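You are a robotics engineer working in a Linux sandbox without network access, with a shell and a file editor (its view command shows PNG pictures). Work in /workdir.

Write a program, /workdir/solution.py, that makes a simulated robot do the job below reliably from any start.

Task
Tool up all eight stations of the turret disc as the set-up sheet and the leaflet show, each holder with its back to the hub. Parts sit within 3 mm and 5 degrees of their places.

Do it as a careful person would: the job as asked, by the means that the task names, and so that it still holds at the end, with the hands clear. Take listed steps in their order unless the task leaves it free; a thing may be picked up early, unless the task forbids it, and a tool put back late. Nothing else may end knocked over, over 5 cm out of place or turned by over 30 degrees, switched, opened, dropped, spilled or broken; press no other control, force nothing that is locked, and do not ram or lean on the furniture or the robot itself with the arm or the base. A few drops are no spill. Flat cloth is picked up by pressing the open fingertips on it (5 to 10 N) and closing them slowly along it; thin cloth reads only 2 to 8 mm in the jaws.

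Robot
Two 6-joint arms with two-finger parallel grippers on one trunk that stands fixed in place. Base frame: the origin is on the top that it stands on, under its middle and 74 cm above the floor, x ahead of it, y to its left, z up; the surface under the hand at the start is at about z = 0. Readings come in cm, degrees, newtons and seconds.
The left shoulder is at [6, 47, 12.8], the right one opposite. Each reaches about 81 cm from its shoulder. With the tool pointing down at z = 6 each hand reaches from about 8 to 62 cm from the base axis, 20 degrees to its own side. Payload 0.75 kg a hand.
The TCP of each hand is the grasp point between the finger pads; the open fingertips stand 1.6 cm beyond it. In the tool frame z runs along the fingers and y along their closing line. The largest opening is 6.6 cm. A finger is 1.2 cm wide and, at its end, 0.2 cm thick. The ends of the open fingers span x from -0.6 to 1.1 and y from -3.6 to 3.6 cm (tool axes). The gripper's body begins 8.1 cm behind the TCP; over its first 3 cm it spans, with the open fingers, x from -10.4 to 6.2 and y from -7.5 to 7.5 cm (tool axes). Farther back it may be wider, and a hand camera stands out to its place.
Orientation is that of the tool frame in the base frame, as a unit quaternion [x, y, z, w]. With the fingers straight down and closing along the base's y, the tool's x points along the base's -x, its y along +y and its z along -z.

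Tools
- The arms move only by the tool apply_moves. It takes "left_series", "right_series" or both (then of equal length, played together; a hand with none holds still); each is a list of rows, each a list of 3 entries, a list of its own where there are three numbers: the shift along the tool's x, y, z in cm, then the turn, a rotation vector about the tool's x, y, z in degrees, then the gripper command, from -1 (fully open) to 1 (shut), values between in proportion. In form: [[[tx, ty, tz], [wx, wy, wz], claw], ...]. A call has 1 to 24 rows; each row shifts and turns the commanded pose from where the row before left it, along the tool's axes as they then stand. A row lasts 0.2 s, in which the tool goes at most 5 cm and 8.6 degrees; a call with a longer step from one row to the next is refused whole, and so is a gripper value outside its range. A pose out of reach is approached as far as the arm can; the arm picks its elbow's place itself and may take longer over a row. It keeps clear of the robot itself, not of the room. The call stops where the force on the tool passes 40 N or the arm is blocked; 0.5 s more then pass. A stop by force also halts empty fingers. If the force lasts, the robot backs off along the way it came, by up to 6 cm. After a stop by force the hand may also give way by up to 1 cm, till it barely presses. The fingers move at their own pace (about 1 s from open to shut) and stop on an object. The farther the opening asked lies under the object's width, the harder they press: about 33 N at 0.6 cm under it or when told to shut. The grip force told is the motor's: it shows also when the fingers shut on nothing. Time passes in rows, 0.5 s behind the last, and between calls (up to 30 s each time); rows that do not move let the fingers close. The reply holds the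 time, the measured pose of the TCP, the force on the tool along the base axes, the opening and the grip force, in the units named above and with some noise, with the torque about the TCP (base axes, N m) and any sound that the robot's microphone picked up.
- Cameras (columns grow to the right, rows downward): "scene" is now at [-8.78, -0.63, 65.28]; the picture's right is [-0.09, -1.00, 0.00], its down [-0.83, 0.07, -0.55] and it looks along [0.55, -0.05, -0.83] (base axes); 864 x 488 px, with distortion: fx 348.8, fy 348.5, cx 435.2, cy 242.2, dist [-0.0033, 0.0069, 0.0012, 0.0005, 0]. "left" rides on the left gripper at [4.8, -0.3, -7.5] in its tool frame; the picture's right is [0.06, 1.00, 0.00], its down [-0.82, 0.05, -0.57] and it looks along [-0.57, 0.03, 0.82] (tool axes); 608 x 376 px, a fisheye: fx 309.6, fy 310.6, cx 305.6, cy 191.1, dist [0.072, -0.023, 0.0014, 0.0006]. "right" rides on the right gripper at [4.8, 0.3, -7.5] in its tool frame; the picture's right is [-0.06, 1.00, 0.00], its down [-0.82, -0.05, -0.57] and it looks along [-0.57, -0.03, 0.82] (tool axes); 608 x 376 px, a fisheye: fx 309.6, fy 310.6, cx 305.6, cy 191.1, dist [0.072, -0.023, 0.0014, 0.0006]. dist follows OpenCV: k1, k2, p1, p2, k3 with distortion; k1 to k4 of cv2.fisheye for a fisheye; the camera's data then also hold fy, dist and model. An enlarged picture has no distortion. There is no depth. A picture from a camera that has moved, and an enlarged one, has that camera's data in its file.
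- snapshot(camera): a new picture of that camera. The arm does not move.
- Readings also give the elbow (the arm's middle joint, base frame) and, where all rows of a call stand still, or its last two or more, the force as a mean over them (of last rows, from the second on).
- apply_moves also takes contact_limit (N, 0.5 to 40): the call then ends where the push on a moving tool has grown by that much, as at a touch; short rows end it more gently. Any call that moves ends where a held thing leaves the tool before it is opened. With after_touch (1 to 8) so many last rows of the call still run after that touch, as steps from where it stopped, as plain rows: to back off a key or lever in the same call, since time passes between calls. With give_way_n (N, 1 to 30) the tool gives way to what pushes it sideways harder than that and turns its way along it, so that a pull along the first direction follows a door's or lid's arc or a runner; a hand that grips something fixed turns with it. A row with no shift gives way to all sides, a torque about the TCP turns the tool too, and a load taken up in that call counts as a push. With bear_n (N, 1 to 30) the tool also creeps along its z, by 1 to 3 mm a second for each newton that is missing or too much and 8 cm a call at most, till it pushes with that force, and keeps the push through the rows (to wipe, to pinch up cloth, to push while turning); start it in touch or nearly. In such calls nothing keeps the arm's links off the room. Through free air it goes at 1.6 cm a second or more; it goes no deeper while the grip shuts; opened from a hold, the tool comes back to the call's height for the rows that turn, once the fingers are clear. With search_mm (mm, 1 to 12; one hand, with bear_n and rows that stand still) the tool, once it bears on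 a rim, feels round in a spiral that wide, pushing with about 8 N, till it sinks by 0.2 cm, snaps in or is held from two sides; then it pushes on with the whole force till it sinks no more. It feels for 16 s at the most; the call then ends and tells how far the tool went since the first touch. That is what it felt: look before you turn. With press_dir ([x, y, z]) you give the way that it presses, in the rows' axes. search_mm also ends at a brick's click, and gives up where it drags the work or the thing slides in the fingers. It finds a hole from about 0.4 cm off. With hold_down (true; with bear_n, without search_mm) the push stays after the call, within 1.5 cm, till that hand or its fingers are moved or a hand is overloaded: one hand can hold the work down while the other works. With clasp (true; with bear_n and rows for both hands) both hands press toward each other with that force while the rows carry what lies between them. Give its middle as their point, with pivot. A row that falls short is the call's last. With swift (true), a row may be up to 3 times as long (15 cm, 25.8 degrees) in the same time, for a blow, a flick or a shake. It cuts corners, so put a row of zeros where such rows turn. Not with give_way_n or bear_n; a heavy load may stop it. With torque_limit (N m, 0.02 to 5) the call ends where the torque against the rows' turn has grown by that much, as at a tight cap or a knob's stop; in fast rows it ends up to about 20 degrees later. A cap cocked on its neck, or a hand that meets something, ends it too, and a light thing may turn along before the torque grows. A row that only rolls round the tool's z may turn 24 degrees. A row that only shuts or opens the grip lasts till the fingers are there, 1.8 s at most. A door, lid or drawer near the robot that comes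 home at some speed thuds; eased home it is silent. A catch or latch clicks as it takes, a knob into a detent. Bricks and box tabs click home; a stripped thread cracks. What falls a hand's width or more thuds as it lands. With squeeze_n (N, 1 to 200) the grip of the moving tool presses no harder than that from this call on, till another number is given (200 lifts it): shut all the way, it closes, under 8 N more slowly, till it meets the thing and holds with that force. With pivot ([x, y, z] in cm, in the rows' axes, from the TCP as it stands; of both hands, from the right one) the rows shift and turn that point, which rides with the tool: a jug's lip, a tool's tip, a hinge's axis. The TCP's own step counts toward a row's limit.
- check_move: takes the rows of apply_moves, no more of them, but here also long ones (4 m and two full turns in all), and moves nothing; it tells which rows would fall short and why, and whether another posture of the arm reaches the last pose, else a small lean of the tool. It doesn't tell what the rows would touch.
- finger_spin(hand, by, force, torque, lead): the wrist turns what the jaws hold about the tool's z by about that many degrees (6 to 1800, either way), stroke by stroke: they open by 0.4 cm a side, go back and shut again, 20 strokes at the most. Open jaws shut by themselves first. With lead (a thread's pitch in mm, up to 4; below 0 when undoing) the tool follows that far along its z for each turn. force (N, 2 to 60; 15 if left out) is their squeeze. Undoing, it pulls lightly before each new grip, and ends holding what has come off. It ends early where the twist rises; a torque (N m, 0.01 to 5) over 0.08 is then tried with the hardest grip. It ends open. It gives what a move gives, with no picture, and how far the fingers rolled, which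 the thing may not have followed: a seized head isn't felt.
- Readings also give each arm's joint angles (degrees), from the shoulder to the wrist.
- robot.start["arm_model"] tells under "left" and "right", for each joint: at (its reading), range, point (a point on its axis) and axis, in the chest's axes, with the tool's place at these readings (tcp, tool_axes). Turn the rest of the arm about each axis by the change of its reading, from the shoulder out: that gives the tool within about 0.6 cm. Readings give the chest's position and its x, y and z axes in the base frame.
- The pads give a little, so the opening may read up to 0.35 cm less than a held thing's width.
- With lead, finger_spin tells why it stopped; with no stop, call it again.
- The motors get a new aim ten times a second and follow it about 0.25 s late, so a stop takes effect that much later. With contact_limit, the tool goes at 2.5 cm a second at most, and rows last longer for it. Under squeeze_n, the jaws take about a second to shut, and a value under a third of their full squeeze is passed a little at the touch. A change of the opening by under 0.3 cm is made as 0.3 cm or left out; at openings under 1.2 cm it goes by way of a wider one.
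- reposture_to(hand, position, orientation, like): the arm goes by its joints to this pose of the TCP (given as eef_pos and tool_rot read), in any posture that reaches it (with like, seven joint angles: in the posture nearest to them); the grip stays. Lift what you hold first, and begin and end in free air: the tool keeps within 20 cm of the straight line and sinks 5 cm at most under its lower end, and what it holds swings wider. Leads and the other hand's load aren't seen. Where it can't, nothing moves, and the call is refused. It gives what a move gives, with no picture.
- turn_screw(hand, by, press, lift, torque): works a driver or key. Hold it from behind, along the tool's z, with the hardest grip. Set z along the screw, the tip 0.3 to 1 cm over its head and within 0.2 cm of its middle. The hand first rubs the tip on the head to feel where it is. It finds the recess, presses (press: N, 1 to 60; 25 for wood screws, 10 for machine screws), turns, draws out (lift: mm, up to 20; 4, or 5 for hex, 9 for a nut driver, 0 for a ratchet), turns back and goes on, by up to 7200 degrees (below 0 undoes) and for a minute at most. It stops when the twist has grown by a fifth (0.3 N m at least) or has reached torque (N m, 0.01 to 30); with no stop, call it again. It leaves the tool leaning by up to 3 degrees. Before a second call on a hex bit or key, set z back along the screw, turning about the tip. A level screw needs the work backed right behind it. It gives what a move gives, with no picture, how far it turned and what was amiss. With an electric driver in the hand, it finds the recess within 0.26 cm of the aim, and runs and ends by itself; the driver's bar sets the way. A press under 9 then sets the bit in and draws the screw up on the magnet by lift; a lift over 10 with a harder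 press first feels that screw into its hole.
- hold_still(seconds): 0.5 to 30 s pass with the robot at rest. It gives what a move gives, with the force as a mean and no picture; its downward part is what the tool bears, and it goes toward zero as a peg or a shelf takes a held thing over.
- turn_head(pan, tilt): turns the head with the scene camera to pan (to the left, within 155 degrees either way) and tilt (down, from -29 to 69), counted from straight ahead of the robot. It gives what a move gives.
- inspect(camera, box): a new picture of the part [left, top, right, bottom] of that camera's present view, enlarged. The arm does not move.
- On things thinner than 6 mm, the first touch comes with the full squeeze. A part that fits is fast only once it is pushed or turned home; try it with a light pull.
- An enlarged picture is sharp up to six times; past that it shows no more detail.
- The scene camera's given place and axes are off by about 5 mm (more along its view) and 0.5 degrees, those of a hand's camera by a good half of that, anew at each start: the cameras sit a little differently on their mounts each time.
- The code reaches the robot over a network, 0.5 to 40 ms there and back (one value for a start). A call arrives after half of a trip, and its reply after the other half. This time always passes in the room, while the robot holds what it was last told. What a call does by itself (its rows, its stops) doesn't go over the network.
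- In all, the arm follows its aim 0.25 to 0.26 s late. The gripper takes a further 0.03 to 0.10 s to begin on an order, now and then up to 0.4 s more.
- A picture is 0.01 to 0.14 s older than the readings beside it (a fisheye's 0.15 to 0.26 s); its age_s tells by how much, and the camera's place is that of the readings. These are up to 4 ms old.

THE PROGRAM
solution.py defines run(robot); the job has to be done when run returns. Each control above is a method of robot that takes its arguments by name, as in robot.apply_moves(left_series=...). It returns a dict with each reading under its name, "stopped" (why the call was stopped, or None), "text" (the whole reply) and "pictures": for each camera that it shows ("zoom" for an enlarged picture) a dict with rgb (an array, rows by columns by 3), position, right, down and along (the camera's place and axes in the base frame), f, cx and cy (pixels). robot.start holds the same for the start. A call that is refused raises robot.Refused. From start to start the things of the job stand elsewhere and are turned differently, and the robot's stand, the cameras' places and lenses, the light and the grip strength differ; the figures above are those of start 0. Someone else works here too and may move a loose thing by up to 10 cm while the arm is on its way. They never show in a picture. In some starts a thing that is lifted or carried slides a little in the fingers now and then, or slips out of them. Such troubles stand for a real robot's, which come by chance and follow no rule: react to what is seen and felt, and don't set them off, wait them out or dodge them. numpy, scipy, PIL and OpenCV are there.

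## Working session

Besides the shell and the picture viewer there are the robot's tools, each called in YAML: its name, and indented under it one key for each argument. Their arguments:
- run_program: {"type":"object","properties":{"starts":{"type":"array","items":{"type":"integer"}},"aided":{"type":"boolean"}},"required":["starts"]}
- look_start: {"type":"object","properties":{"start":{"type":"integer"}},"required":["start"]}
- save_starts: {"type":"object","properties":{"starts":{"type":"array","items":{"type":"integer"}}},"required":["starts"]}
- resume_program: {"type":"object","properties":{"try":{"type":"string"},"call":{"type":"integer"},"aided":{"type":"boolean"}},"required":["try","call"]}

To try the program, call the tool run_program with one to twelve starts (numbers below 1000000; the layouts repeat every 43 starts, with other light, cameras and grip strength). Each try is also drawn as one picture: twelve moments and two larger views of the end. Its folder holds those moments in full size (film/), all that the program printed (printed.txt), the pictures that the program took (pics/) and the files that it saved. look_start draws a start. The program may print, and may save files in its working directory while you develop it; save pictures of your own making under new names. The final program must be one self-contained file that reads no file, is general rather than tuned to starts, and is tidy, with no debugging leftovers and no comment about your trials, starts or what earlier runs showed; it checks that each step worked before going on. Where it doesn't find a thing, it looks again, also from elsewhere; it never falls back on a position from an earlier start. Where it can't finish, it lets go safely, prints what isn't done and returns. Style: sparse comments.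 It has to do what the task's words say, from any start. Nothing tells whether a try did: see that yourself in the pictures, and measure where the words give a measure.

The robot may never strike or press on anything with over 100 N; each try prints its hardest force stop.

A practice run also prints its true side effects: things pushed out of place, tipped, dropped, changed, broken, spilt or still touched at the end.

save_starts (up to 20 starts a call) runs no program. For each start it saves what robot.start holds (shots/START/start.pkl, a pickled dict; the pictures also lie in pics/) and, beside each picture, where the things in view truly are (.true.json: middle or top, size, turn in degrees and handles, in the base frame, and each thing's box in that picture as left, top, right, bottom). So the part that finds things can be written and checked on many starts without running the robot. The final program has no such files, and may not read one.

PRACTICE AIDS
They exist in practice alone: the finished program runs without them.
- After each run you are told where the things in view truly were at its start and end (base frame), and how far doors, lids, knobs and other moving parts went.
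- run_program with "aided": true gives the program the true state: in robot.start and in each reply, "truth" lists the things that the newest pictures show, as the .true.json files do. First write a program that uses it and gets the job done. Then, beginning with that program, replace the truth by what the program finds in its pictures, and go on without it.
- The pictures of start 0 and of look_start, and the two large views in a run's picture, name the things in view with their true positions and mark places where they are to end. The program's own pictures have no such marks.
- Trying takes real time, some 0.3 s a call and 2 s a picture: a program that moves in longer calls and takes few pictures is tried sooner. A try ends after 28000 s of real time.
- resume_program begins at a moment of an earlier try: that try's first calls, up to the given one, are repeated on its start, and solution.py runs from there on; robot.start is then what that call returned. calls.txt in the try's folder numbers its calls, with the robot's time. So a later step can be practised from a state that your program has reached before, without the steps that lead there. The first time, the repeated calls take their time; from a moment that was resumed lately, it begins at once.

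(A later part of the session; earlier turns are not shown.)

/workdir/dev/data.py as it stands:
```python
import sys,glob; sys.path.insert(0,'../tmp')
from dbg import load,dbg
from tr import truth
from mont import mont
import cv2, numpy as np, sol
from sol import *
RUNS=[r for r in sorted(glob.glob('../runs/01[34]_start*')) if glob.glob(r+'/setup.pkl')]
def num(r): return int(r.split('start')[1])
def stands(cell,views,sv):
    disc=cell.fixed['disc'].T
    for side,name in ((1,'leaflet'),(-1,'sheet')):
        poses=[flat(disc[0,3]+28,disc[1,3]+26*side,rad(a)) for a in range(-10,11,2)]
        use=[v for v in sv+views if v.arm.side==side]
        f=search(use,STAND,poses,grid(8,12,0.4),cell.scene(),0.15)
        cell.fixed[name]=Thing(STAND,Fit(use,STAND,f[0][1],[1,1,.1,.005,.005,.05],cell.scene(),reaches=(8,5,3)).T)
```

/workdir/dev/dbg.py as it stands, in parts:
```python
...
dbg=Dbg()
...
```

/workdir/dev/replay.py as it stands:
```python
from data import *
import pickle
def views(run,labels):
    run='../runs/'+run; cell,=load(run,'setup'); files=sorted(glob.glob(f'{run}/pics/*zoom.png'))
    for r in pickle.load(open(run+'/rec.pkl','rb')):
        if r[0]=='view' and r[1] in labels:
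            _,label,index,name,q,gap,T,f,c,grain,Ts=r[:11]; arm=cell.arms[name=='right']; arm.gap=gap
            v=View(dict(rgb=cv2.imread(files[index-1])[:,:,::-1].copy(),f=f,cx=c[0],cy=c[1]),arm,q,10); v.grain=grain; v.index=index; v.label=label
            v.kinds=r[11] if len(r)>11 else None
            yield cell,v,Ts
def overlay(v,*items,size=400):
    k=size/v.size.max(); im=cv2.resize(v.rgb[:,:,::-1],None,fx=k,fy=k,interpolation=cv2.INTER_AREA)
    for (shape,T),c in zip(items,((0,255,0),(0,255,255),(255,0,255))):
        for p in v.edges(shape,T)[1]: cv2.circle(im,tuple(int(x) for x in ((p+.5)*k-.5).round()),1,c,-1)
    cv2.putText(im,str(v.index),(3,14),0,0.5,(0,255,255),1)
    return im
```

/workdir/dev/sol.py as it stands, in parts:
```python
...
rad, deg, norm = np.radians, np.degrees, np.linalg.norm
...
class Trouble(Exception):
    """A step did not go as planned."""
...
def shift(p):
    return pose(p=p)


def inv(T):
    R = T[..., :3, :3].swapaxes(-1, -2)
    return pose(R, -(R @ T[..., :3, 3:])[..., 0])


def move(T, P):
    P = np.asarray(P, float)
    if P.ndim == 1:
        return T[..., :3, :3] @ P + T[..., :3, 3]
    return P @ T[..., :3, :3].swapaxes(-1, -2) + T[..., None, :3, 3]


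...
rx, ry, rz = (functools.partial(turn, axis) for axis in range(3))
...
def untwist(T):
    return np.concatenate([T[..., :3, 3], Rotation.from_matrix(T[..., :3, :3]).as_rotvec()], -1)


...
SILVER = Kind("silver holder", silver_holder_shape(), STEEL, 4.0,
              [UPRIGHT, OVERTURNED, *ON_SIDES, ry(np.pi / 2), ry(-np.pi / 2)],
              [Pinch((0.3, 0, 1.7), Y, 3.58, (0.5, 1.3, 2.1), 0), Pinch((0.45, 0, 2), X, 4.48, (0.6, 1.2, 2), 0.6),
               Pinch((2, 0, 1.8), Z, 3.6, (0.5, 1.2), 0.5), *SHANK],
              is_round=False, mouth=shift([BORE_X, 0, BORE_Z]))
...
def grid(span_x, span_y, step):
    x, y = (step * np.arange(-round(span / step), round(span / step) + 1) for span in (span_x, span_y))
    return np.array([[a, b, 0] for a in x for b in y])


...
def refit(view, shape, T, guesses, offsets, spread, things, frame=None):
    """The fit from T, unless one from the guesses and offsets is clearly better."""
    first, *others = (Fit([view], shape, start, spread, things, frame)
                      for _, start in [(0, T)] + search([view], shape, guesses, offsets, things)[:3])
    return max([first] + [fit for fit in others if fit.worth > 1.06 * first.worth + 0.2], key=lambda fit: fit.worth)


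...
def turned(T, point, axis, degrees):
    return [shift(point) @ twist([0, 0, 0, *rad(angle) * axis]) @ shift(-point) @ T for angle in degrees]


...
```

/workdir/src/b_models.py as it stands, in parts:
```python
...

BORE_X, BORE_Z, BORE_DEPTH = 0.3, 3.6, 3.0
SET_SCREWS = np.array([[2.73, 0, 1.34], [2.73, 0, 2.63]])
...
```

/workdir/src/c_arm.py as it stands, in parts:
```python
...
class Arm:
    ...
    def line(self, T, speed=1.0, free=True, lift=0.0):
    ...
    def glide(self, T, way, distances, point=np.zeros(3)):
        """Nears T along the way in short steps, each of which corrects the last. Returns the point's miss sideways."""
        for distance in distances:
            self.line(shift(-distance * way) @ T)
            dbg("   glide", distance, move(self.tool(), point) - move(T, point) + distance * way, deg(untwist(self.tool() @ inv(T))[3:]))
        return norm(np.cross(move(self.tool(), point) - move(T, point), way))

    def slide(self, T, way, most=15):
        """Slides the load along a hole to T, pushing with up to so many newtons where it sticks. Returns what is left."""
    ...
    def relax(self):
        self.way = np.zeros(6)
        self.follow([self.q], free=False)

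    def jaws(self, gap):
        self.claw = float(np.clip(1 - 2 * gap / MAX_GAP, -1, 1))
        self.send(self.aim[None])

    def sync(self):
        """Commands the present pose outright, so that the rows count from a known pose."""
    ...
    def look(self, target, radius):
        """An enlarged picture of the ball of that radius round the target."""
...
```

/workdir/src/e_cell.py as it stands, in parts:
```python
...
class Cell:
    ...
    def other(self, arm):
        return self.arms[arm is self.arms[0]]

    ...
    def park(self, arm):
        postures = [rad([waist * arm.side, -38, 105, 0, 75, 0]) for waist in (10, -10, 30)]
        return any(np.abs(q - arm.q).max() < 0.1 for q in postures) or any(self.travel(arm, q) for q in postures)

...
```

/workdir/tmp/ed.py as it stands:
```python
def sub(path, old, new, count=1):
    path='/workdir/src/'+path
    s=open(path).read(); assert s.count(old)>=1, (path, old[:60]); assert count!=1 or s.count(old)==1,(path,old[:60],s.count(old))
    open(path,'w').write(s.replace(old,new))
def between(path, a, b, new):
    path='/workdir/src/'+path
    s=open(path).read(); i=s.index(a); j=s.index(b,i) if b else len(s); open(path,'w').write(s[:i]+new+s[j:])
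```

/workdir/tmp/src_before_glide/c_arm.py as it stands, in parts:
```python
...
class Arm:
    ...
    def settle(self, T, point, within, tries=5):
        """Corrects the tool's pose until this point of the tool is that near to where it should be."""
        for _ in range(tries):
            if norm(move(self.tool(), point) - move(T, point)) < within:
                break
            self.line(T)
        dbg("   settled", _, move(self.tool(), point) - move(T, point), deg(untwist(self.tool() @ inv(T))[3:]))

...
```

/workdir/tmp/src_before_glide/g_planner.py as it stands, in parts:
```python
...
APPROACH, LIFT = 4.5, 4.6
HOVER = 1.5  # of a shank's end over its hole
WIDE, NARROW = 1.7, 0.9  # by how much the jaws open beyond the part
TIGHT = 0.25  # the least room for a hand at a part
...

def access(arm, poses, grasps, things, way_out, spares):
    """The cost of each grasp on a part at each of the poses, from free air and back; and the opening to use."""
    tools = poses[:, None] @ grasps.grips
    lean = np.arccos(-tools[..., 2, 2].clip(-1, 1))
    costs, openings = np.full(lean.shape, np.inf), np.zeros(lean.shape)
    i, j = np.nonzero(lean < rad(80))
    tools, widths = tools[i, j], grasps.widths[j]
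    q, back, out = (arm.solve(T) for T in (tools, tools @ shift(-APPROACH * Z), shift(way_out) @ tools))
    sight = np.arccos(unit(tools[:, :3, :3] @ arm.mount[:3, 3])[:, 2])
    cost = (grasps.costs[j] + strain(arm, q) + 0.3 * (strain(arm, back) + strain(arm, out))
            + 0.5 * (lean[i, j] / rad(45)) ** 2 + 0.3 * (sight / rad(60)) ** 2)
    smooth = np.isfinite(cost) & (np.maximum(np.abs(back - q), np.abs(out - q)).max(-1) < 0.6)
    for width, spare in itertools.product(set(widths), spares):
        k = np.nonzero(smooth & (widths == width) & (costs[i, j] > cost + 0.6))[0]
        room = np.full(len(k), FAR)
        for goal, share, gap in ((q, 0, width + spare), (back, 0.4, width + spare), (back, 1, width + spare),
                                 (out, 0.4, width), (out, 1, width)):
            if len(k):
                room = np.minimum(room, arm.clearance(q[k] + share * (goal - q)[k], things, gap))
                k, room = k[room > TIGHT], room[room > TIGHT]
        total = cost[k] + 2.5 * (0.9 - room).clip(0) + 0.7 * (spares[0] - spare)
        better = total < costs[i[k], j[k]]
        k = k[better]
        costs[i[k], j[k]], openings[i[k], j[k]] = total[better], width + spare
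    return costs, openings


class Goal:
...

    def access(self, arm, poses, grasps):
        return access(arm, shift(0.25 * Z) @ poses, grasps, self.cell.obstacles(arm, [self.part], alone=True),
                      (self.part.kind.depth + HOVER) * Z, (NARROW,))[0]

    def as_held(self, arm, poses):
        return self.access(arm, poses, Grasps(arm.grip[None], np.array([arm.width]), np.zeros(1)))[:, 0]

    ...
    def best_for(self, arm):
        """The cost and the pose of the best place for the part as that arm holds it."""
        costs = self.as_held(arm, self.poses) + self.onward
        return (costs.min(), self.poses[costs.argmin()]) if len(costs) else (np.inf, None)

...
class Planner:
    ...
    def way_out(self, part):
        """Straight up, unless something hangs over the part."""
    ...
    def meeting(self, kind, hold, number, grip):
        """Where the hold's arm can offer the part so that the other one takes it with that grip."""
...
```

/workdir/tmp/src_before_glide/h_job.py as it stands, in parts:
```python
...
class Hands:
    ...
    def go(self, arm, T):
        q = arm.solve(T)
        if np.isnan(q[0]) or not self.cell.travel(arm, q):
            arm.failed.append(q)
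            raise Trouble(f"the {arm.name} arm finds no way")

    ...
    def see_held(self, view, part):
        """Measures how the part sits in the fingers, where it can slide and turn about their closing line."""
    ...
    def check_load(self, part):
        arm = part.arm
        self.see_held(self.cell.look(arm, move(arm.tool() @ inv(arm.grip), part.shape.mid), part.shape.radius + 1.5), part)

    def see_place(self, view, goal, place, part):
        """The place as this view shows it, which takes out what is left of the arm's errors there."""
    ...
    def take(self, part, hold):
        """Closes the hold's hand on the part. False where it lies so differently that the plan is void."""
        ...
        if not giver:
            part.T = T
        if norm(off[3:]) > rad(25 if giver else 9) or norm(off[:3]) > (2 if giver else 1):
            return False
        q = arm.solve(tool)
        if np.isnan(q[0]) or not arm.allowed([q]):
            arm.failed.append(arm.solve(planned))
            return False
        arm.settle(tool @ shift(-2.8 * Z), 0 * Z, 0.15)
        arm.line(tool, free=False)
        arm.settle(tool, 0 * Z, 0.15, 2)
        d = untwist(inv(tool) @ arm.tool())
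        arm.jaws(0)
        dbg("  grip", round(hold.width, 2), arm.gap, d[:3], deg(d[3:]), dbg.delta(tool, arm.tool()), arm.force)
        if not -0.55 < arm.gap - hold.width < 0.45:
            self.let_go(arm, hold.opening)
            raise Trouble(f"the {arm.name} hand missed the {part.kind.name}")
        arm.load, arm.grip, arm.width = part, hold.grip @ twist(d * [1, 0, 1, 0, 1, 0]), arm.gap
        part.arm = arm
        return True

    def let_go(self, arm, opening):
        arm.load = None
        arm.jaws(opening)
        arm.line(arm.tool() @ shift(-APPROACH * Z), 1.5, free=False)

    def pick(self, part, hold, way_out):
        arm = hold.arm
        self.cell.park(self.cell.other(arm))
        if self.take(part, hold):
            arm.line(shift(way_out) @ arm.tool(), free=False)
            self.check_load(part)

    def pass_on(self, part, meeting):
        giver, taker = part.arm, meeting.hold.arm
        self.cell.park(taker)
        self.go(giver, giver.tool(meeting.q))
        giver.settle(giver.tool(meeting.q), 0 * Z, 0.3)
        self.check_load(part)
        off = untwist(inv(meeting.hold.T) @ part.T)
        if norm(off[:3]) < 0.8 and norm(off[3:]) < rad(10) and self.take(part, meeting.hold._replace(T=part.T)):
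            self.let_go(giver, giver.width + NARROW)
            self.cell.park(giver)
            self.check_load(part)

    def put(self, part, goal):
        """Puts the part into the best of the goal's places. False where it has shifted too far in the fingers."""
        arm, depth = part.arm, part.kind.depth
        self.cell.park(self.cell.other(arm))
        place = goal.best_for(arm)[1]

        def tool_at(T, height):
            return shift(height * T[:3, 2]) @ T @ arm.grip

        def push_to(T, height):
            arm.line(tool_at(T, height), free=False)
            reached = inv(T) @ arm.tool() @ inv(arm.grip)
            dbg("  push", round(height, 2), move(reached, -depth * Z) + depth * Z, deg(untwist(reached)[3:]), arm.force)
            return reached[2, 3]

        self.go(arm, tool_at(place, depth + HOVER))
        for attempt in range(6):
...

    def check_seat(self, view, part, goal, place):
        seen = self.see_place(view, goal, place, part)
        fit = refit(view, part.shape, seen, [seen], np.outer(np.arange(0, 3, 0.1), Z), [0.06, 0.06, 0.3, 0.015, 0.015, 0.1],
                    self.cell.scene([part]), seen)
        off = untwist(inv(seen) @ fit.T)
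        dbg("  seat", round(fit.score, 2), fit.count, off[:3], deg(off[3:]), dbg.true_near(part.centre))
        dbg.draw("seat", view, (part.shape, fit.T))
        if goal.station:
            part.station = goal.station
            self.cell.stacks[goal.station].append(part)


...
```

```bash
cd /workdir/dev; cat t_bore.py | head -40; grep -n 'see held\|TROUBLE' ../runs/019_start30/log.txt | cut -c1-130 | tail -32; ls ../runs/019_start30/pics | tail -3; ls ../runs/019_start30/ov | tail -3
```

```text
from replay import *
import sol
V=[(v,Ts) for cell,v,Ts in views('019_start0',('held',)) if v.index in(99,101,105,59,60)]
for depth in (2.4,2.6,2.8,3.0,3.2,3.4):
    sol.BORE_DEPTH=depth; sh=sol.silver_holder_shape(); out=[]
    for v,Ts in V:
        tool=v.arm.tool(v.q); f=Fit([v],sh,Ts[0],[0.3,0.1,0.3,0.04,0.12,0.04],[],tool); out.append(f'{f.score:.2f}/{f.count}')
    print(depth,*out)
409:[ 709 c602 p121]   see held 0.61 124 d[ 0. -0.  0.][0. 0. 0.]
412:[ 713 c607 p122]   see held 0.6 124 d[-0.01  0.    0.01][-0. -0.  0.]
416:[ 721 c614 p122] TROUBLE the silver holder does not go into its hole
417:[ 722 c616 p123]   see held 0.61 124 d[ 0.01 -0.    0.  ][0. 0. 0.]
420:[ 725 c620 p124]   see held 0.61 124 d[ 0.    0.   -0.01][ 0. -0. -0.]
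423:[ 728 c624 p125]   see held 0.6 124 d[-0.01 -0.    0.01][ 0. -0. -0.]
427:[ 733 c629 p126]   see held 0.6 124 d[ 0. -0. -0.][ 0.  -0.   0.1]
430:[ 736 c632 p127]   see held 0.61 124 d[-0.  0.  0.][ 0.  -0.  -0.1]
434:[ 744 c640 p128]   see held 0.59 124 d[ 0.01 -0.01  0.01][0.  0.1 0.1]
437:[ 745 c642 p129]   see held 0.59 124 d[-0.01 -0.    0.01][ 0. -0.  0.]
441:[ 752 c650 p130]   see held 0.59 124 d[ 0.01 -0.   -0.01][-0.   0.   0.1]
444:[ 758 c656 p131]   see held 0.59 124 d[-0.01  0.    0.01][ 0. -0. -0.]
448:[ 763 c661 p132]   see held 0.58 124 d[ 0.01 -0.    0.  ][-0.  0.  0.]
451:[ 768 c667 p133]   see held 0.59 124 d[-0. -0.  0.][0.1 0.  0. ]
455:[ 776 c675 p134]   see held 0.58 124 d[ 0. -0. -0.][-0.  0.  0.]
458:[ 777 c677 p135]   see held 0.59 124 d[-0.01 -0.    0.01][ 0.1 -0.  -0. ]
462:[ 783 c682 p135] TROUBLE the silver holder does not go into its hole
463:[ 784 c684 p136]   see held 0.59 123 d[ 0.01  0.   -0.01][-0.  0.  0.]
466:[ 787 c688 p137]   see held 0.58 124 d[-0.  0. -0.][ 0. -0. -0.]
469:[ 790 c691 p138]   see held 0.59 124 d[-0. -0.  0.][ 0.  0. -0.]
473:[ 796 c698 p139]   see held 0.58 124 d[-0. -0.  0.][-0. -0.  0.]
476:[ 801 c704 p140]   see held 0.59 124 d[ 0. -0. -0.][ 0.  0. -0.]
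480:[ 809 c712 p141]   see held 0.58 123 d[0. 0. 0.][-0.  0.  0.]
483:[ 812 c716 p142]   see held 0.59 124 d[-0.01 -0.    0.01][ 0. -0. -0.]
487:[ 820 c724 p143]   see held 0.58 123 d[ 0.01 -0.   -0.01][-0.  0.  0.]
490:[ 825 c730 p144]   see held 0.59 124 d[-0. -0.  0.][0. 0. 0.]
494:[ 831 c736 p145]   see held 0.58 123 d[ 0. -0. -0.][-0.  0.  0.]
497:[ 836 c742 p146]   see held 0.59 123 d[-0.01  0.    0.01][ 0. -0. -0.]
501:[ 840 c746 p147]   see held 0.58 123 d[-0.    0.    0.01][-0.  0.  0.]
504:[ 845 c752 p148]   see held 0.58 123 d[-0. -0.  0.][ 0.  0. -0.]
508:[ 852 c758 p148] TROUBLE the silver holder does not go into its hole
509:[ 853 c760 p149]   see held 0.59 123 d[ 0.01  0.   -0.01][-0.  0.  0.]
803_zoom.png
811_zoom.json
811_zoom.png
148_held.png
148_place.png
149_held.png
```

```bash
cd /workdir/dev; ls ../runs/019_start0/pics | tail -2; ls ../runs/019_start0/pics/*zoom.png | wc -l;  ls ../runs/019_start0/ov | tail -1; sed -i 's/files=sorted(glob.glob(f.{run}\/pics\/\*zoom.png.))/files=sorted(glob.glob(f"{run}\/pics\/*zoom.png"),key=lambda f:int(f.split("\/")[-1].split("_")[0]))/' replay.py dbg.py; grep -n 'files=' replay.py dbg.py | cut -c1-200
cat > t_held.py <<'EOF'
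from replay import *
import sol
ims=[]
for run in ('019_start0','019_start30'):
  for cell,v,Ts in views(run,('held',)):
    if v.index<56 or v.index>112 or v.index%4: continue
    tool=v.arm.tool(v.q); T=Ts[0]; sh=SILVER.shape
    guesses=[g for a in SILVER.lookalikes for g in turned(T@a,tool[:3,3],tool[:3,1],range(-32,33,4))]
    f=refit(v,sh,T,guesses,grid(1.2,1.2,0.15)@tool[:3,[0,2,1]].T,[0.3,0.1,0.3,0.04,0.12,0.04],[],tool)
    g0=inv(tool)@T; g=inv(tool)@f.T
    print(run,v.index,round(f.score,2),f.count,'old',deg(np.arctan2(g0[0,2],-g0[2,2])).round(1),g0[:3,3],'new',deg(np.arctan2(g[0,2],-g[2,2])).round(1),g[:3,3])
    ims.append(cv2.resize(overlay(v,(sh,f.T)),(300,260)))
ims=ims[::2][:8]
cv2.imwrite('../tmp/o.png',np.vstack([np.hstack(ims[:4]),np.hstack(ims[4:8])]) if len(ims)>=8 else np.hstack(ims))
EOF
OPENBLAS_NUM_THREADS=1 python3 t_held.py
```

```text
992_zoom.json
992_zoom.png
203
203_held.png
replay.py:4:    run='../runs/'+run; cell,=load(run,'setup'); files=sorted(glob.glob(f"{run}/pics/*zoom.png"),key=lambda f:int(f.split("/")[-1].split("_")[0]))
dbg.py:73:    obj=U(open(f'{run}/{name}.pkl','rb')).load(); files=sorted(glob.glob(f"{run}/pics/*zoom.png"),key=lambda f:int(f.split("/")[-1].split("_")[0]))
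019_start0 60 0.65 148 old -0.7 [-0.11  0.14  2.03] new -0.7 [-0.11  0.15  2.03]
019_start0 64 0.81 126 old 16.1 [-0.12  0.51  2.91] new 29.5 [-0.89  0.55  2.74]
019_start0 68 0.78 116 old 39.8 [-1.13  0.55  2.45] new 39.9 [-1.13  0.57  2.44]
019_start0 72 0.8 126 old 15.8 [-0.12  0.51  3.14] new 29.4 [-0.89  0.57  2.94]
019_start0 76 0.77 116 old 39.7 [-1.23  0.53  2.59] new 39.0 [-1.2   0.54  2.63]
019_start0 84 0.8 120 old 40.3 [-1.28  0.54  2.48] new 34.2 [-1.05  0.58  2.79]
019_start0 92 0.81 126 old 16.4 [-0.23  0.51  3.12] new 29.5 [-0.97  0.56  2.9 ]
019_start0 96 0.79 116 old 39.6 [-1.23  0.57  2.63] new 40.4 [-1.26  0.58  2.59]
019_start0 100 0.76 126 old 40.2 [-1.2   0.56  2.38] new 29.1 [-0.76  0.56  2.89]
019_start0 104 0.75 126 old 40.1 [-1.2   0.56  2.38] new 29.2 [-0.76  0.56  2.88]
019_start0 108 0.77 127 old 39.9 [-1.18  0.54  2.45] new 31.1 [-0.81  0.57  2.84]
019_start0 112 0.76 127 old 39.9 [-1.19  0.51  2.45] new 31.3 [-0.82  0.57  2.83]
019_start30 56 0.69 146 old -0.0 [-0.41 -0.06  2.06] new -0.0 [-0.41 -0.06  2.06]
019_start30 60 0.6 114 old 15.0 [-0.88 -0.05  2.66] new 15.8 [-0.94 -0.05  2.66]
019_start30 64 0.6 116 old 14.6 [-0.8  -0.05  2.61] new 17.2 [-0.96 -0.05  2.62]
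019_start30 68 0.69 120 old 12.9 [-0.55 -0.05  3.03] new 26.5 [-1.2  -0.04  2.36]
019_start30 72 0.63 109 old 42.8 [-0.9  -0.05  2.23] new 39.8 [-1.43 -0.04  1.9 ]
019_start30 76 0.65 122 old 11.9 [-0.4  -0.03  3.25] new 28.5 [-1.26 -0.04  2.85]
019_start30 80 0.65 122 old 11.7 [-0.36 -0.03  3.29] new 28.4 [-1.23 -0.06  2.89]
019_start30 84 0.73 122 old 10.8 [-0.13 -0.01  3.06] new 28.3 [-1.22 -0.06  2.89]
019_start30 88 0.73 113 old 40.7 [-1.6  -0.04  2.43] new 36.6 [-1.48 -0.03  2.68]
019_start30 92 0.74 112 old 40.8 [-1.97 -0.03  2.83] new 36.8 [-1.85 -0.03  3.07]
019_start30 96 0.73 110 old 40.7 [-1.95 -0.09  2.85] new 38.8 [-1.88 -0.05  2.96]
019_start30 100 0.65 127 old 40.0 [-1.92 -0.08  3.01] new 45.7 [-2.08 -0.06  2.65]
019_start30 104 0.66 127 old 40.1 [-1.94 -0.06  3.04] new 45.7 [-2.09 -0.06  2.65]
019_start30 108 0.65 127 old 40.0 [-1.93 -0.04  3.03] new 45.8 [-2.09 -0.05  2.64]
019_start30 112 0.67 127 old 40.0 [-1.93 -0.03  3.03] new 45.9 [-2.09 -0.05  2.64]
```

View /workdir/tmp/o.png

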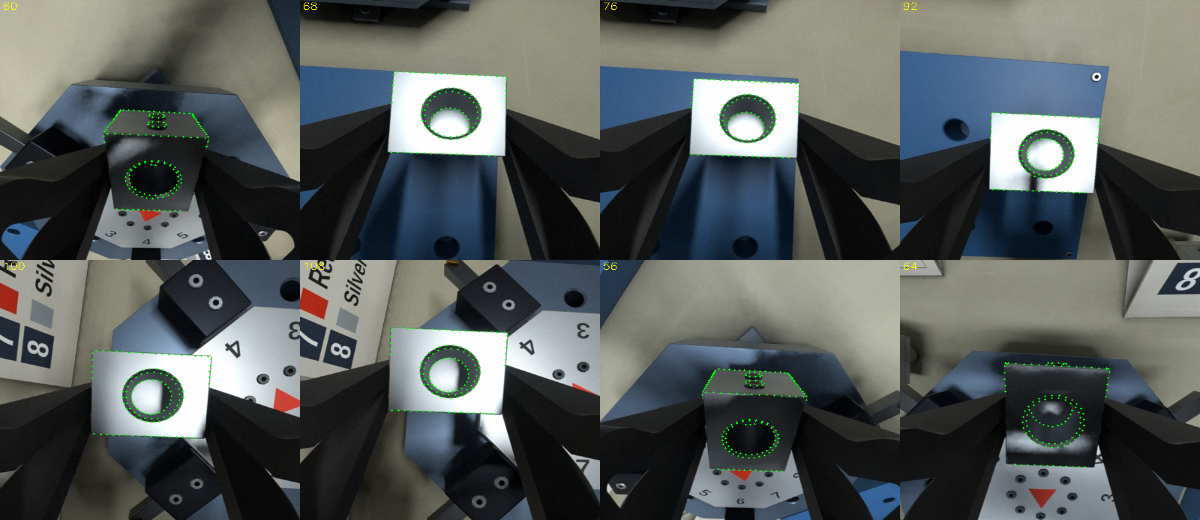

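```bash
cd /workdir; grep 'p6[2-9]\]\|p7[0-2]\]' runs/019_start0/log.txt | cut -c1-170 | head -60
```

```text
[ 425 c313 p62]   see loose 0.79 153 34.6 d[ 0.01 -0.04 -0.05][-0.1 -0.3 -0.2] true silve [30.0, 29.1, 3.9] y-90.0 t0
[ 428 c316 p62]    settled 2 [ 0.13  0.02 -0.02] [ 0.04 -0.23  0.07]
[ 430 c317 p62]    settled 0 [ 0.07 -0.04 -0.08] [ 0.12 -0.05  0.09]
[ 431 c318 p62]   grip 4.48 4.37 [-0.1  -0.04  0.03] [-0.06 -0.05 -0.13] d[ 0.03 -0.11 -0.13][-0.1  0.1  0. ] [ 6.7 -1.3  8.6]
[ 434 c320 p63]   see held 0.6 146 d[ 0.78  0.07 -0.02][ 0.1 13.8  0.2]
[ 434 c320 p63] PLAN silver holder 5 at [30.  28.8  8.6], leaning 13, turned -91 cost 7.4 left PARK
[ 444 c323 p64]   see held 0.64 146 d[-0.01 -0.01  0.03][ 0.5 -0.   0.2]
[ 444 c323 p64]   see place 0.67 78 d[ 0.02 -0.04 -0.06][0.  0.1 0. ]
[ 446 c324 p64]    settled 1 [-0.03 -0.03  0.01] [ 0.09 -0.06 -0.19]
[ 446 c325 p65]   see held 0.64 146 d[-0.01 -0.03  0.02][ 0.5 -0.   0.1]
[ 446 c325 p65]   see place 0.68 89 d[ 0.07 -0.14 -0.02][-0.1  0.   0. ]
[ 448 c328 p65]    settled 3 [-0.04  0.05 -0.01] [0.02 0.22 0.14]
[ 450 c329 p65]   push 2.06 [ 0.09 -0.7   2.86] [-1.25 -0.52  0.14] [-0.2 -2.  15. ]
[ 451 c331 p66]   see held 0.79 127 d[-1.08  0.03 -0.61][ -0.3 -24.4  -0.7]
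[ 451 c331 p66]   see place 0.68 76 d[ 0.02 -0.07 -0.07][-0.1  0.1 -0. ]
[ 456 c335 p66]    settled 4 [-0.01  0.02 -0.04] [-0.03 -0.37 -0.33]
[ 456 c336 p67]   see held 0.78 127 d[-0.    0.01  0.  ][-0.2  0.   0. ]
[ 456 c336 p67]   see place 0.67 44 d[-0.   -0.03 -0.01][-0.   0.  -0.1]
[ 461 c341 p67]    settled 4 [ 0.08 -0.04  0.01] [-0.14 -0.04 -0.1 ]
[ 463 c342 p67]   push 2.06 [ 0.37 -0.72  3.02] [-1.6  -0.8   0.26] [-0.8  3.3 14.7]
[ 464 c344 p68]   see held 0.81 127 d[0.08 0.04 0.12][-0.4  0.7 -0.5]
[ 464 c344 p68]   see place 0.67 44 d[ 0.03 -0.06  0.01][-0.  0.  0.]
[ 469 c349 p68]    settled 4 [-0.02 -0.02 -0.07] [0.15 0.11 0.06]
[ 469 c350 p69]   see held 0.82 127 d[ 0.01  0.01 -0.  ][-0.1  0.  -0.1]
[ 469 c350 p69]   see place 0.66 48 d[ 0.01 -0.08  0.01][-0.   0.  -0.1]
[ 474 c355 p69]    settled 4 [-0.04 -0.    0.03] [-0.04 -0.07 -0.42]
[ 475 c356 p69]   push 2.06 [-0.05 -0.07  2.15] [-0.06 -0.01 -0.14] [ 0.3 -0.6  0.9]
[ 476 c357 p69]   push 1.17 [ 0.01 -0.09  1.37] [-0.01 -0.07 -0.3 ] [ 1.2 -1.6  0.7]
[ 478 c358 p69]   push 0.29 [-0.09 -0.13  0.41] [-0.14 -0.14 -0.16] [1.1 0.4 0.4]
[ 479 c359 p69]   push -0.6 [ 0.05 -0.29 -0.01] [-0.73 -0.15  0.35] [-1.5  6.6 14.3]
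[ 483 c363 p70]   see place 0.73 56 d[ 0.02 -0.    0.03][-0.1 -0.  -0.1]
[ 483 c363 p70]   seat 0.79 151 [ 0.06 -0.07 -0.1 ] [0.63 0.45 0.2 ] true silve [23.5, 20.0, 3.9] y1.0 t0
[ 483 c363 p70] PLAN silver holder 5 at [23.8 19.8  4. ], leaning 0, turned 0 cost 3.3 left w4.5 lean30 c1.3
[ 486 c367 p71]   see loose 0.81 153 35.3 d[ 0.12 -0.05 -0.14][ 0.7 -0.   0.5] true silve [23.5, 20.0, 3.9] y1.0 t0
[ 488 c370 p71]    settled 2 [-0.03 -0.06  0.1 ] [-0.25 -0.11  0.15]
[ 490 c371 p71]    settled 0 [-0.04 -0.02  0.06] [0.07 0.05 0.09]
[ 492 c372 p71]   grip 4.48 4.39 [ 0.05  0.04 -0.04] [ 0.   -0.07 -0.1 ] d[-0.06 -0.08  0.05][-0.1 -0.  -0.3] [-0.1  0.8  5. ]
[ 494 c374 p72]   see held 0.66 146 d[0.92 0.06 0.17][ 0.5 14.1  0. ]
[ 494 c374 p72] PLAN silver holder 5 at [23.8 19.2  8.5], leaning 13, turned 0 cost 7.4 left PARK
```

```bash
cd /workdir; cat > tmp/e1.py <<'EOF'
from ed import *
H='h_job.py'
between(H,'        arm.settle(tool @ shift(-2.8','        arm.jaws(0)\n','''        arm.glide(tool, tool[:3, 2], (3.6, 2.6, 1.4, 0.5, 0))
        d = untwist(inv(tool) @ arm.tool())
''')
between(H,'    def let_go(self','    def check_seat','''    def let_go(self, arm, opening):
        arm.load = None
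        arm.relax()
        arm.jaws(opening)
        T = arm.tool()
        for back in (1.5, APPROACH):
            arm.line(T @ shift(-back * Z), 1.5, free=back == APPROACH)
        arm.sync()

    def pick(self, part, hold, way_out):
        arm = hold.arm
        self.cell.park(self.cell.other(arm))
        if self.take(part, hold):
            start = arm.tool()
            if part.T[2, 2] > 0.9 and way_out[2] > 0.99 * LIFT:
                arm.slide(shift(part.kind.depth * Z) @ start, Z)
            arm.line(shift(way_out) @ start, free=False)
            self.check_load(part)

    def pass_on(self, part, meeting):
        giver, taker = part.arm, meeting.hold.arm
        self.cell.park(taker)
        self.go(giver, giver.tool(meeting.q))
        giver.line(giver.tool(meeting.q))
        giver.relax()
        self.check_load(part)
        off = untwist(inv(meeting.hold.T) @ part.T)
        if norm(off[:3]) < 0.8 and norm(off[3:]) < rad(10) and self.take(part, meeting.hold._replace(T=part.T)):
            taker.relax()
            self.let_go(giver, giver.width + NARROW)
            self.cell.park(giver)
            self.check_load(part)

    def put(self, part, goal):
        """Puts the part into the best of the goal's places, unless it has shifted too far in the fingers."""
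        arm, depth = part.arm, part.kind.depth
        self.cell.park(self.cell.other(arm))
        place = goal.best_for(arm)[1]
        self.go(arm, shift((depth + HOVER) * Z) @ place @ arm.grip)
        for attempt in range(7):
            view = self.cell.look(arm, place[:3, 3] + 2 * Z, 9)
            self.see_held(view, part)
            if goal.as_held(arm, place[None])[0] == np.inf:
                return
            seen = self.see_place(view, goal, place, part)
            seated = shift(0.15 * (attempt > 1) * rz(1.26 * attempt)[:, 0]) @ seen @ arm.grip
            for _ in range(3):
                if arm.glide(shift(depth * Z) @ seated, -Z, (1.2, 0.85, 0.5, 0.2), move(inv(arm.grip), -depth * Z)) < 0.08:
                    break
            left = arm.slide(shift(-0.2 * Z) @ seated, -Z) - 0.2
            dbg("  push", attempt, round(left, 2))
            if left < 0.35:
                break
            arm.slide(shift((depth + 0.3) * Z) @ seated, Z)
            arm.line(shift((depth + HOVER) * Z) @ seated, free=False)
        else:
            raise Trouble(f"the {part.kind.name} does not go into its hole")
        part.arm, part.T = None, place
        self.let_go(arm, arm.width + NARROW)
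        view = self.cell.look(arm, place[:3, 3] + 2 * Z, 9)
        self.check_seat(view, part, goal, place)

''')
G='g_planner.py'
sub(G,'def access(arm, poses, grasps, things, way_out, spares):','def access(arm, poses, grasps, things, way_out, spares, tight=TIGHT):')
sub(G,'k, room = k[room > TIGHT], room[room > TIGHT]','k, room = k[room > tight], room[room > tight]')
sub(G,'''    def access(self, arm, poses, grasps):''','''    def access(self, arm, poses, grasps, tight=TIGHT):''')
sub(G,'''(NARROW,))[0]''','''(NARROW,), tight)[0]''')
sub(G,'''np.zeros(1)))[:, 0]''','''np.zeros(1)), 0.05)[:, 0]''')
sub('b_models.py','BORE_X, BORE_Z, BORE_DEPTH = 0.3, 3.6, 3.0','BORE_X, BORE_Z, BORE_DEPTH = 0.3, 3.6, 3.1')
EOF
cd tmp && python3 e1.py; cd ..; python3 build.py; grep -n 'settle' src/*.py
```

```text
(no output)
```

run_program:
  starts: [0,30]
  aided: true

```text
start 0: the program ran to its end; ended at 541 s after 432 calls; force stops 0; side effects: none; picture: runs/023_start0/film.png
truly, at the start (base frame, cm): black turning holder middle [7.6, 22.1, 1.8], turned -159.0 degrees; black turning holder middle [30.0, 18.0, 3.6], turned -90.0 degrees; black turning holder middle [45.4, 26.8, 1.3], turned -84.0 degrees; silver boring holder middle [8.1, 33.1, 3.3], turned -87.0 degrees; silver boring holder middle [30.0, 29.1, 3.9], turned -90.0 degrees; silver boring holder middle [37.0, 29.1, 3.9], turned -90.0 degrees; red station stopper middle [28.9, -56.4, 2.4], turned 138.0 degrees; red station stopper middle [39.8, -35.0, 2.4], turned 64.0 degrees; brass sleeve middle [4.5, -19.8, 1.9], turned -5.0 degrees; brass sleeve middle [14.0, -26.9, 1.9], turned 56.0 degrees; gold spot drill middle [25.5, -39.0, 4.3], turned -90.0 degrees; long reamer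 middle [32.5, -39.0, 6.2], turned -90.0 degrees; thick black drill middle [32.5, -45.0, 5.7], turned -90.0 degrees; leaflet middle [61.4, 25.2, 13.3], turned -93.0 degrees; set-up sheet middle [57.6, -27.5, 13.3], turned -96.0 degrees
truly, at the end (base frame, cm): black turning holder middle [20.6, -5.0, 7.0], turned 180.0 degrees; black turning holder middle [40.1, 3.1, 7.0], turned 45.0 degrees; black turning holder middle [40.0, -13.1, 7.0], turned -45.0 degrees; silver boring holder middle [8.1, 33.1, 3.3], turned -87.0 degrees; silver boring holder middle [25.0, 1.9, 7.3], turned 135.0 degrees; silver boring holder middle [41.8, -5.0, 7.3], turned -1.0 degrees; red station stopper middle [28.9, -56.4, 2.4], turned 138.0 degrees; red station stopper middle [39.8, -35.0, 2.4], turned 64.0 degrees; brass sleeve middle [4.5, -19.8, 1.9], turned -5.0 degrees; brass sleeve middle [14.0, -26.9, 1.9], turned 56.0 degrees; gold spot drill middle [25.5, -39.0, 4.3], turned -90.0 degrees; long reamer middle [32.5, -39.0, 6.2], turned -90.0 degrees; thick black drill middle [32.5, -45.0, 5.7], turned -90.0 degrees; set-up sheet middle [57.6, -27.5, 13.3], turned -96.0 degrees
left: silver holder troubles 8

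start 30: the program crashed; ended at 333 s after 258 calls; force stops 9, the hardest at 40 N; side effects: tu turn2 is still touched; picture: runs/023_start30/film.png
truly, at the start (base frame, cm): black turning holder middle [18.5, 32.3, 2.8], turned 8.0 degrees; black turning holder middle [30.0, 28.0, 3.6], turned -90.0 degrees; black turning holder middle [46.8, 36.6, 1.8], turned 82.0 degrees; silver boring holder middle [23.0, 39.1, 3.9], turned -90.0 degrees; silver boring holder middle [30.0, 39.1, 3.9], turned -90.0 degrees; silver boring holder middle [44.0, 18.7, 3.3], turned 170.0 degrees; red station stopper middle [40.9, -34.5, 2.4], turned -114.0 degrees; red station stopper middle [13.4, -19.2, 2.4], turned -113.0 degrees; brass sleeve middle [45.3, -27.9, 1.9], turned 33.0 degrees; brass sleeve middle [41.5, -19.4, 1.9], turned -18.0 degrees; gold spot drill middle [25.5, -29.0, 4.3], turned -90.0 degrees; long reamer middle [32.5, -29.0, 6.2], turned -90.0 degrees; thick black drill middle [32.5, -35.0, 5.7], turned -90.0 degrees; set-up sheet middle [60.3, -21.7, 13.3], turned -86.0 degrees; leaflet middle [59.8, 36.0, 13.3], turned -86.0 degrees
truly, at the end (base frame, cm): black turning holder middle [40.0, 13.0, 7.0], turned 45.0 degrees; black turning holder middle [20.6, 5.0, 7.0], turned 180.0 degrees; black turning holder middle [34.5, -12.2, 6.9], turned -18.0 degrees; silver boring holder middle [23.0, 39.1, 3.9], turned -90.0 degrees; silver boring holder middle [30.0, 39.1, 3.9], turned -90.0 degrees; silver boring holder middle [44.0, 18.7, 3.3], turned 170.0 degrees; red station stopper middle [40.9, -34.5, 2.4], turned -114.0 degrees; red station stopper middle [13.4, -19.2, 2.4], turned -113.0 degrees; brass sleeve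 middle [45.3, -27.9, 1.9], turned 33.0 degrees; brass sleeve middle [41.5, -19.4, 1.9], turned -18.0 degrees; gold spot drill middle [25.5, -29.0, 4.3], turned -90.0 degrees; long reamer middle [32.5, -29.0, 6.2], turned -90.0 degrees; thick black drill middle [32.5, -35.0, 5.7], turned -90.0 degrees; set-up sheet middle [60.3, -21.7, 13.3], turned -86.0 degrees
Traceback (most recent call last):
  File "solution.py", line 6, in run
    try: sol.run(robot)
         ~~~~~~~^^^^^^^
  File "/workdir/dev/sol.py", line 1904, in run
    Job(robot).run()
    ~~~~~~~~~~~~~~^^
  File "/workdir/dev/sol.py", line 1898, in run
    self.cell.park(arm)
    ~~~~~~~~~~~~~~^^^^^
  File "/workdir/dev/sol.py", line 1037, in park
    return any(np.abs(q - arm.q).max() < 0.1 for q in postures) or any(self.travel(arm, q) for q in postures)
                                                                   ~~~^^^^^^^^^^^^^^^^^^^^^^^^^^^^^^^^^^^^^^^
  File "/workdir/dev/sol.py", line 1037, in <genexpr>
    return any(np.abs(q - arm.q).max() < 0.1 for q in postures) or any(self.travel(arm, q) for q in postures)
                                                                       ~~~~~~~~~~~^^^^^^^^
  File "/workdir/dev/sol.py", line 1032, in travel
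    arm.follow(path, 3.0 if load else 4.0)
    ~~~~~~~~~~^^^^^^^^^^^^^^^^^^^^^^^^^^^^
  File "/workdir/dev/sol.py", line 666, in follow
    self.send(np.array(aims[1:] + aims[-1:]))
    ~~~~~~~~~^^^^^^^^^^^^^^^^^^^^^^^^^^^^^^^^
  File "/workdir/dev/sol.py", line 646, in send
    raise Trouble(f"the {self.name} arm stopped: {reply['stopped'] or reply[short[0]]}")
sol.Trouble: the left arm stopped: stopped in row 3 (left hand): the force on the tool passed its limit at 40 N (the readings are from after the stop); the commanded pose is now the measured one
```

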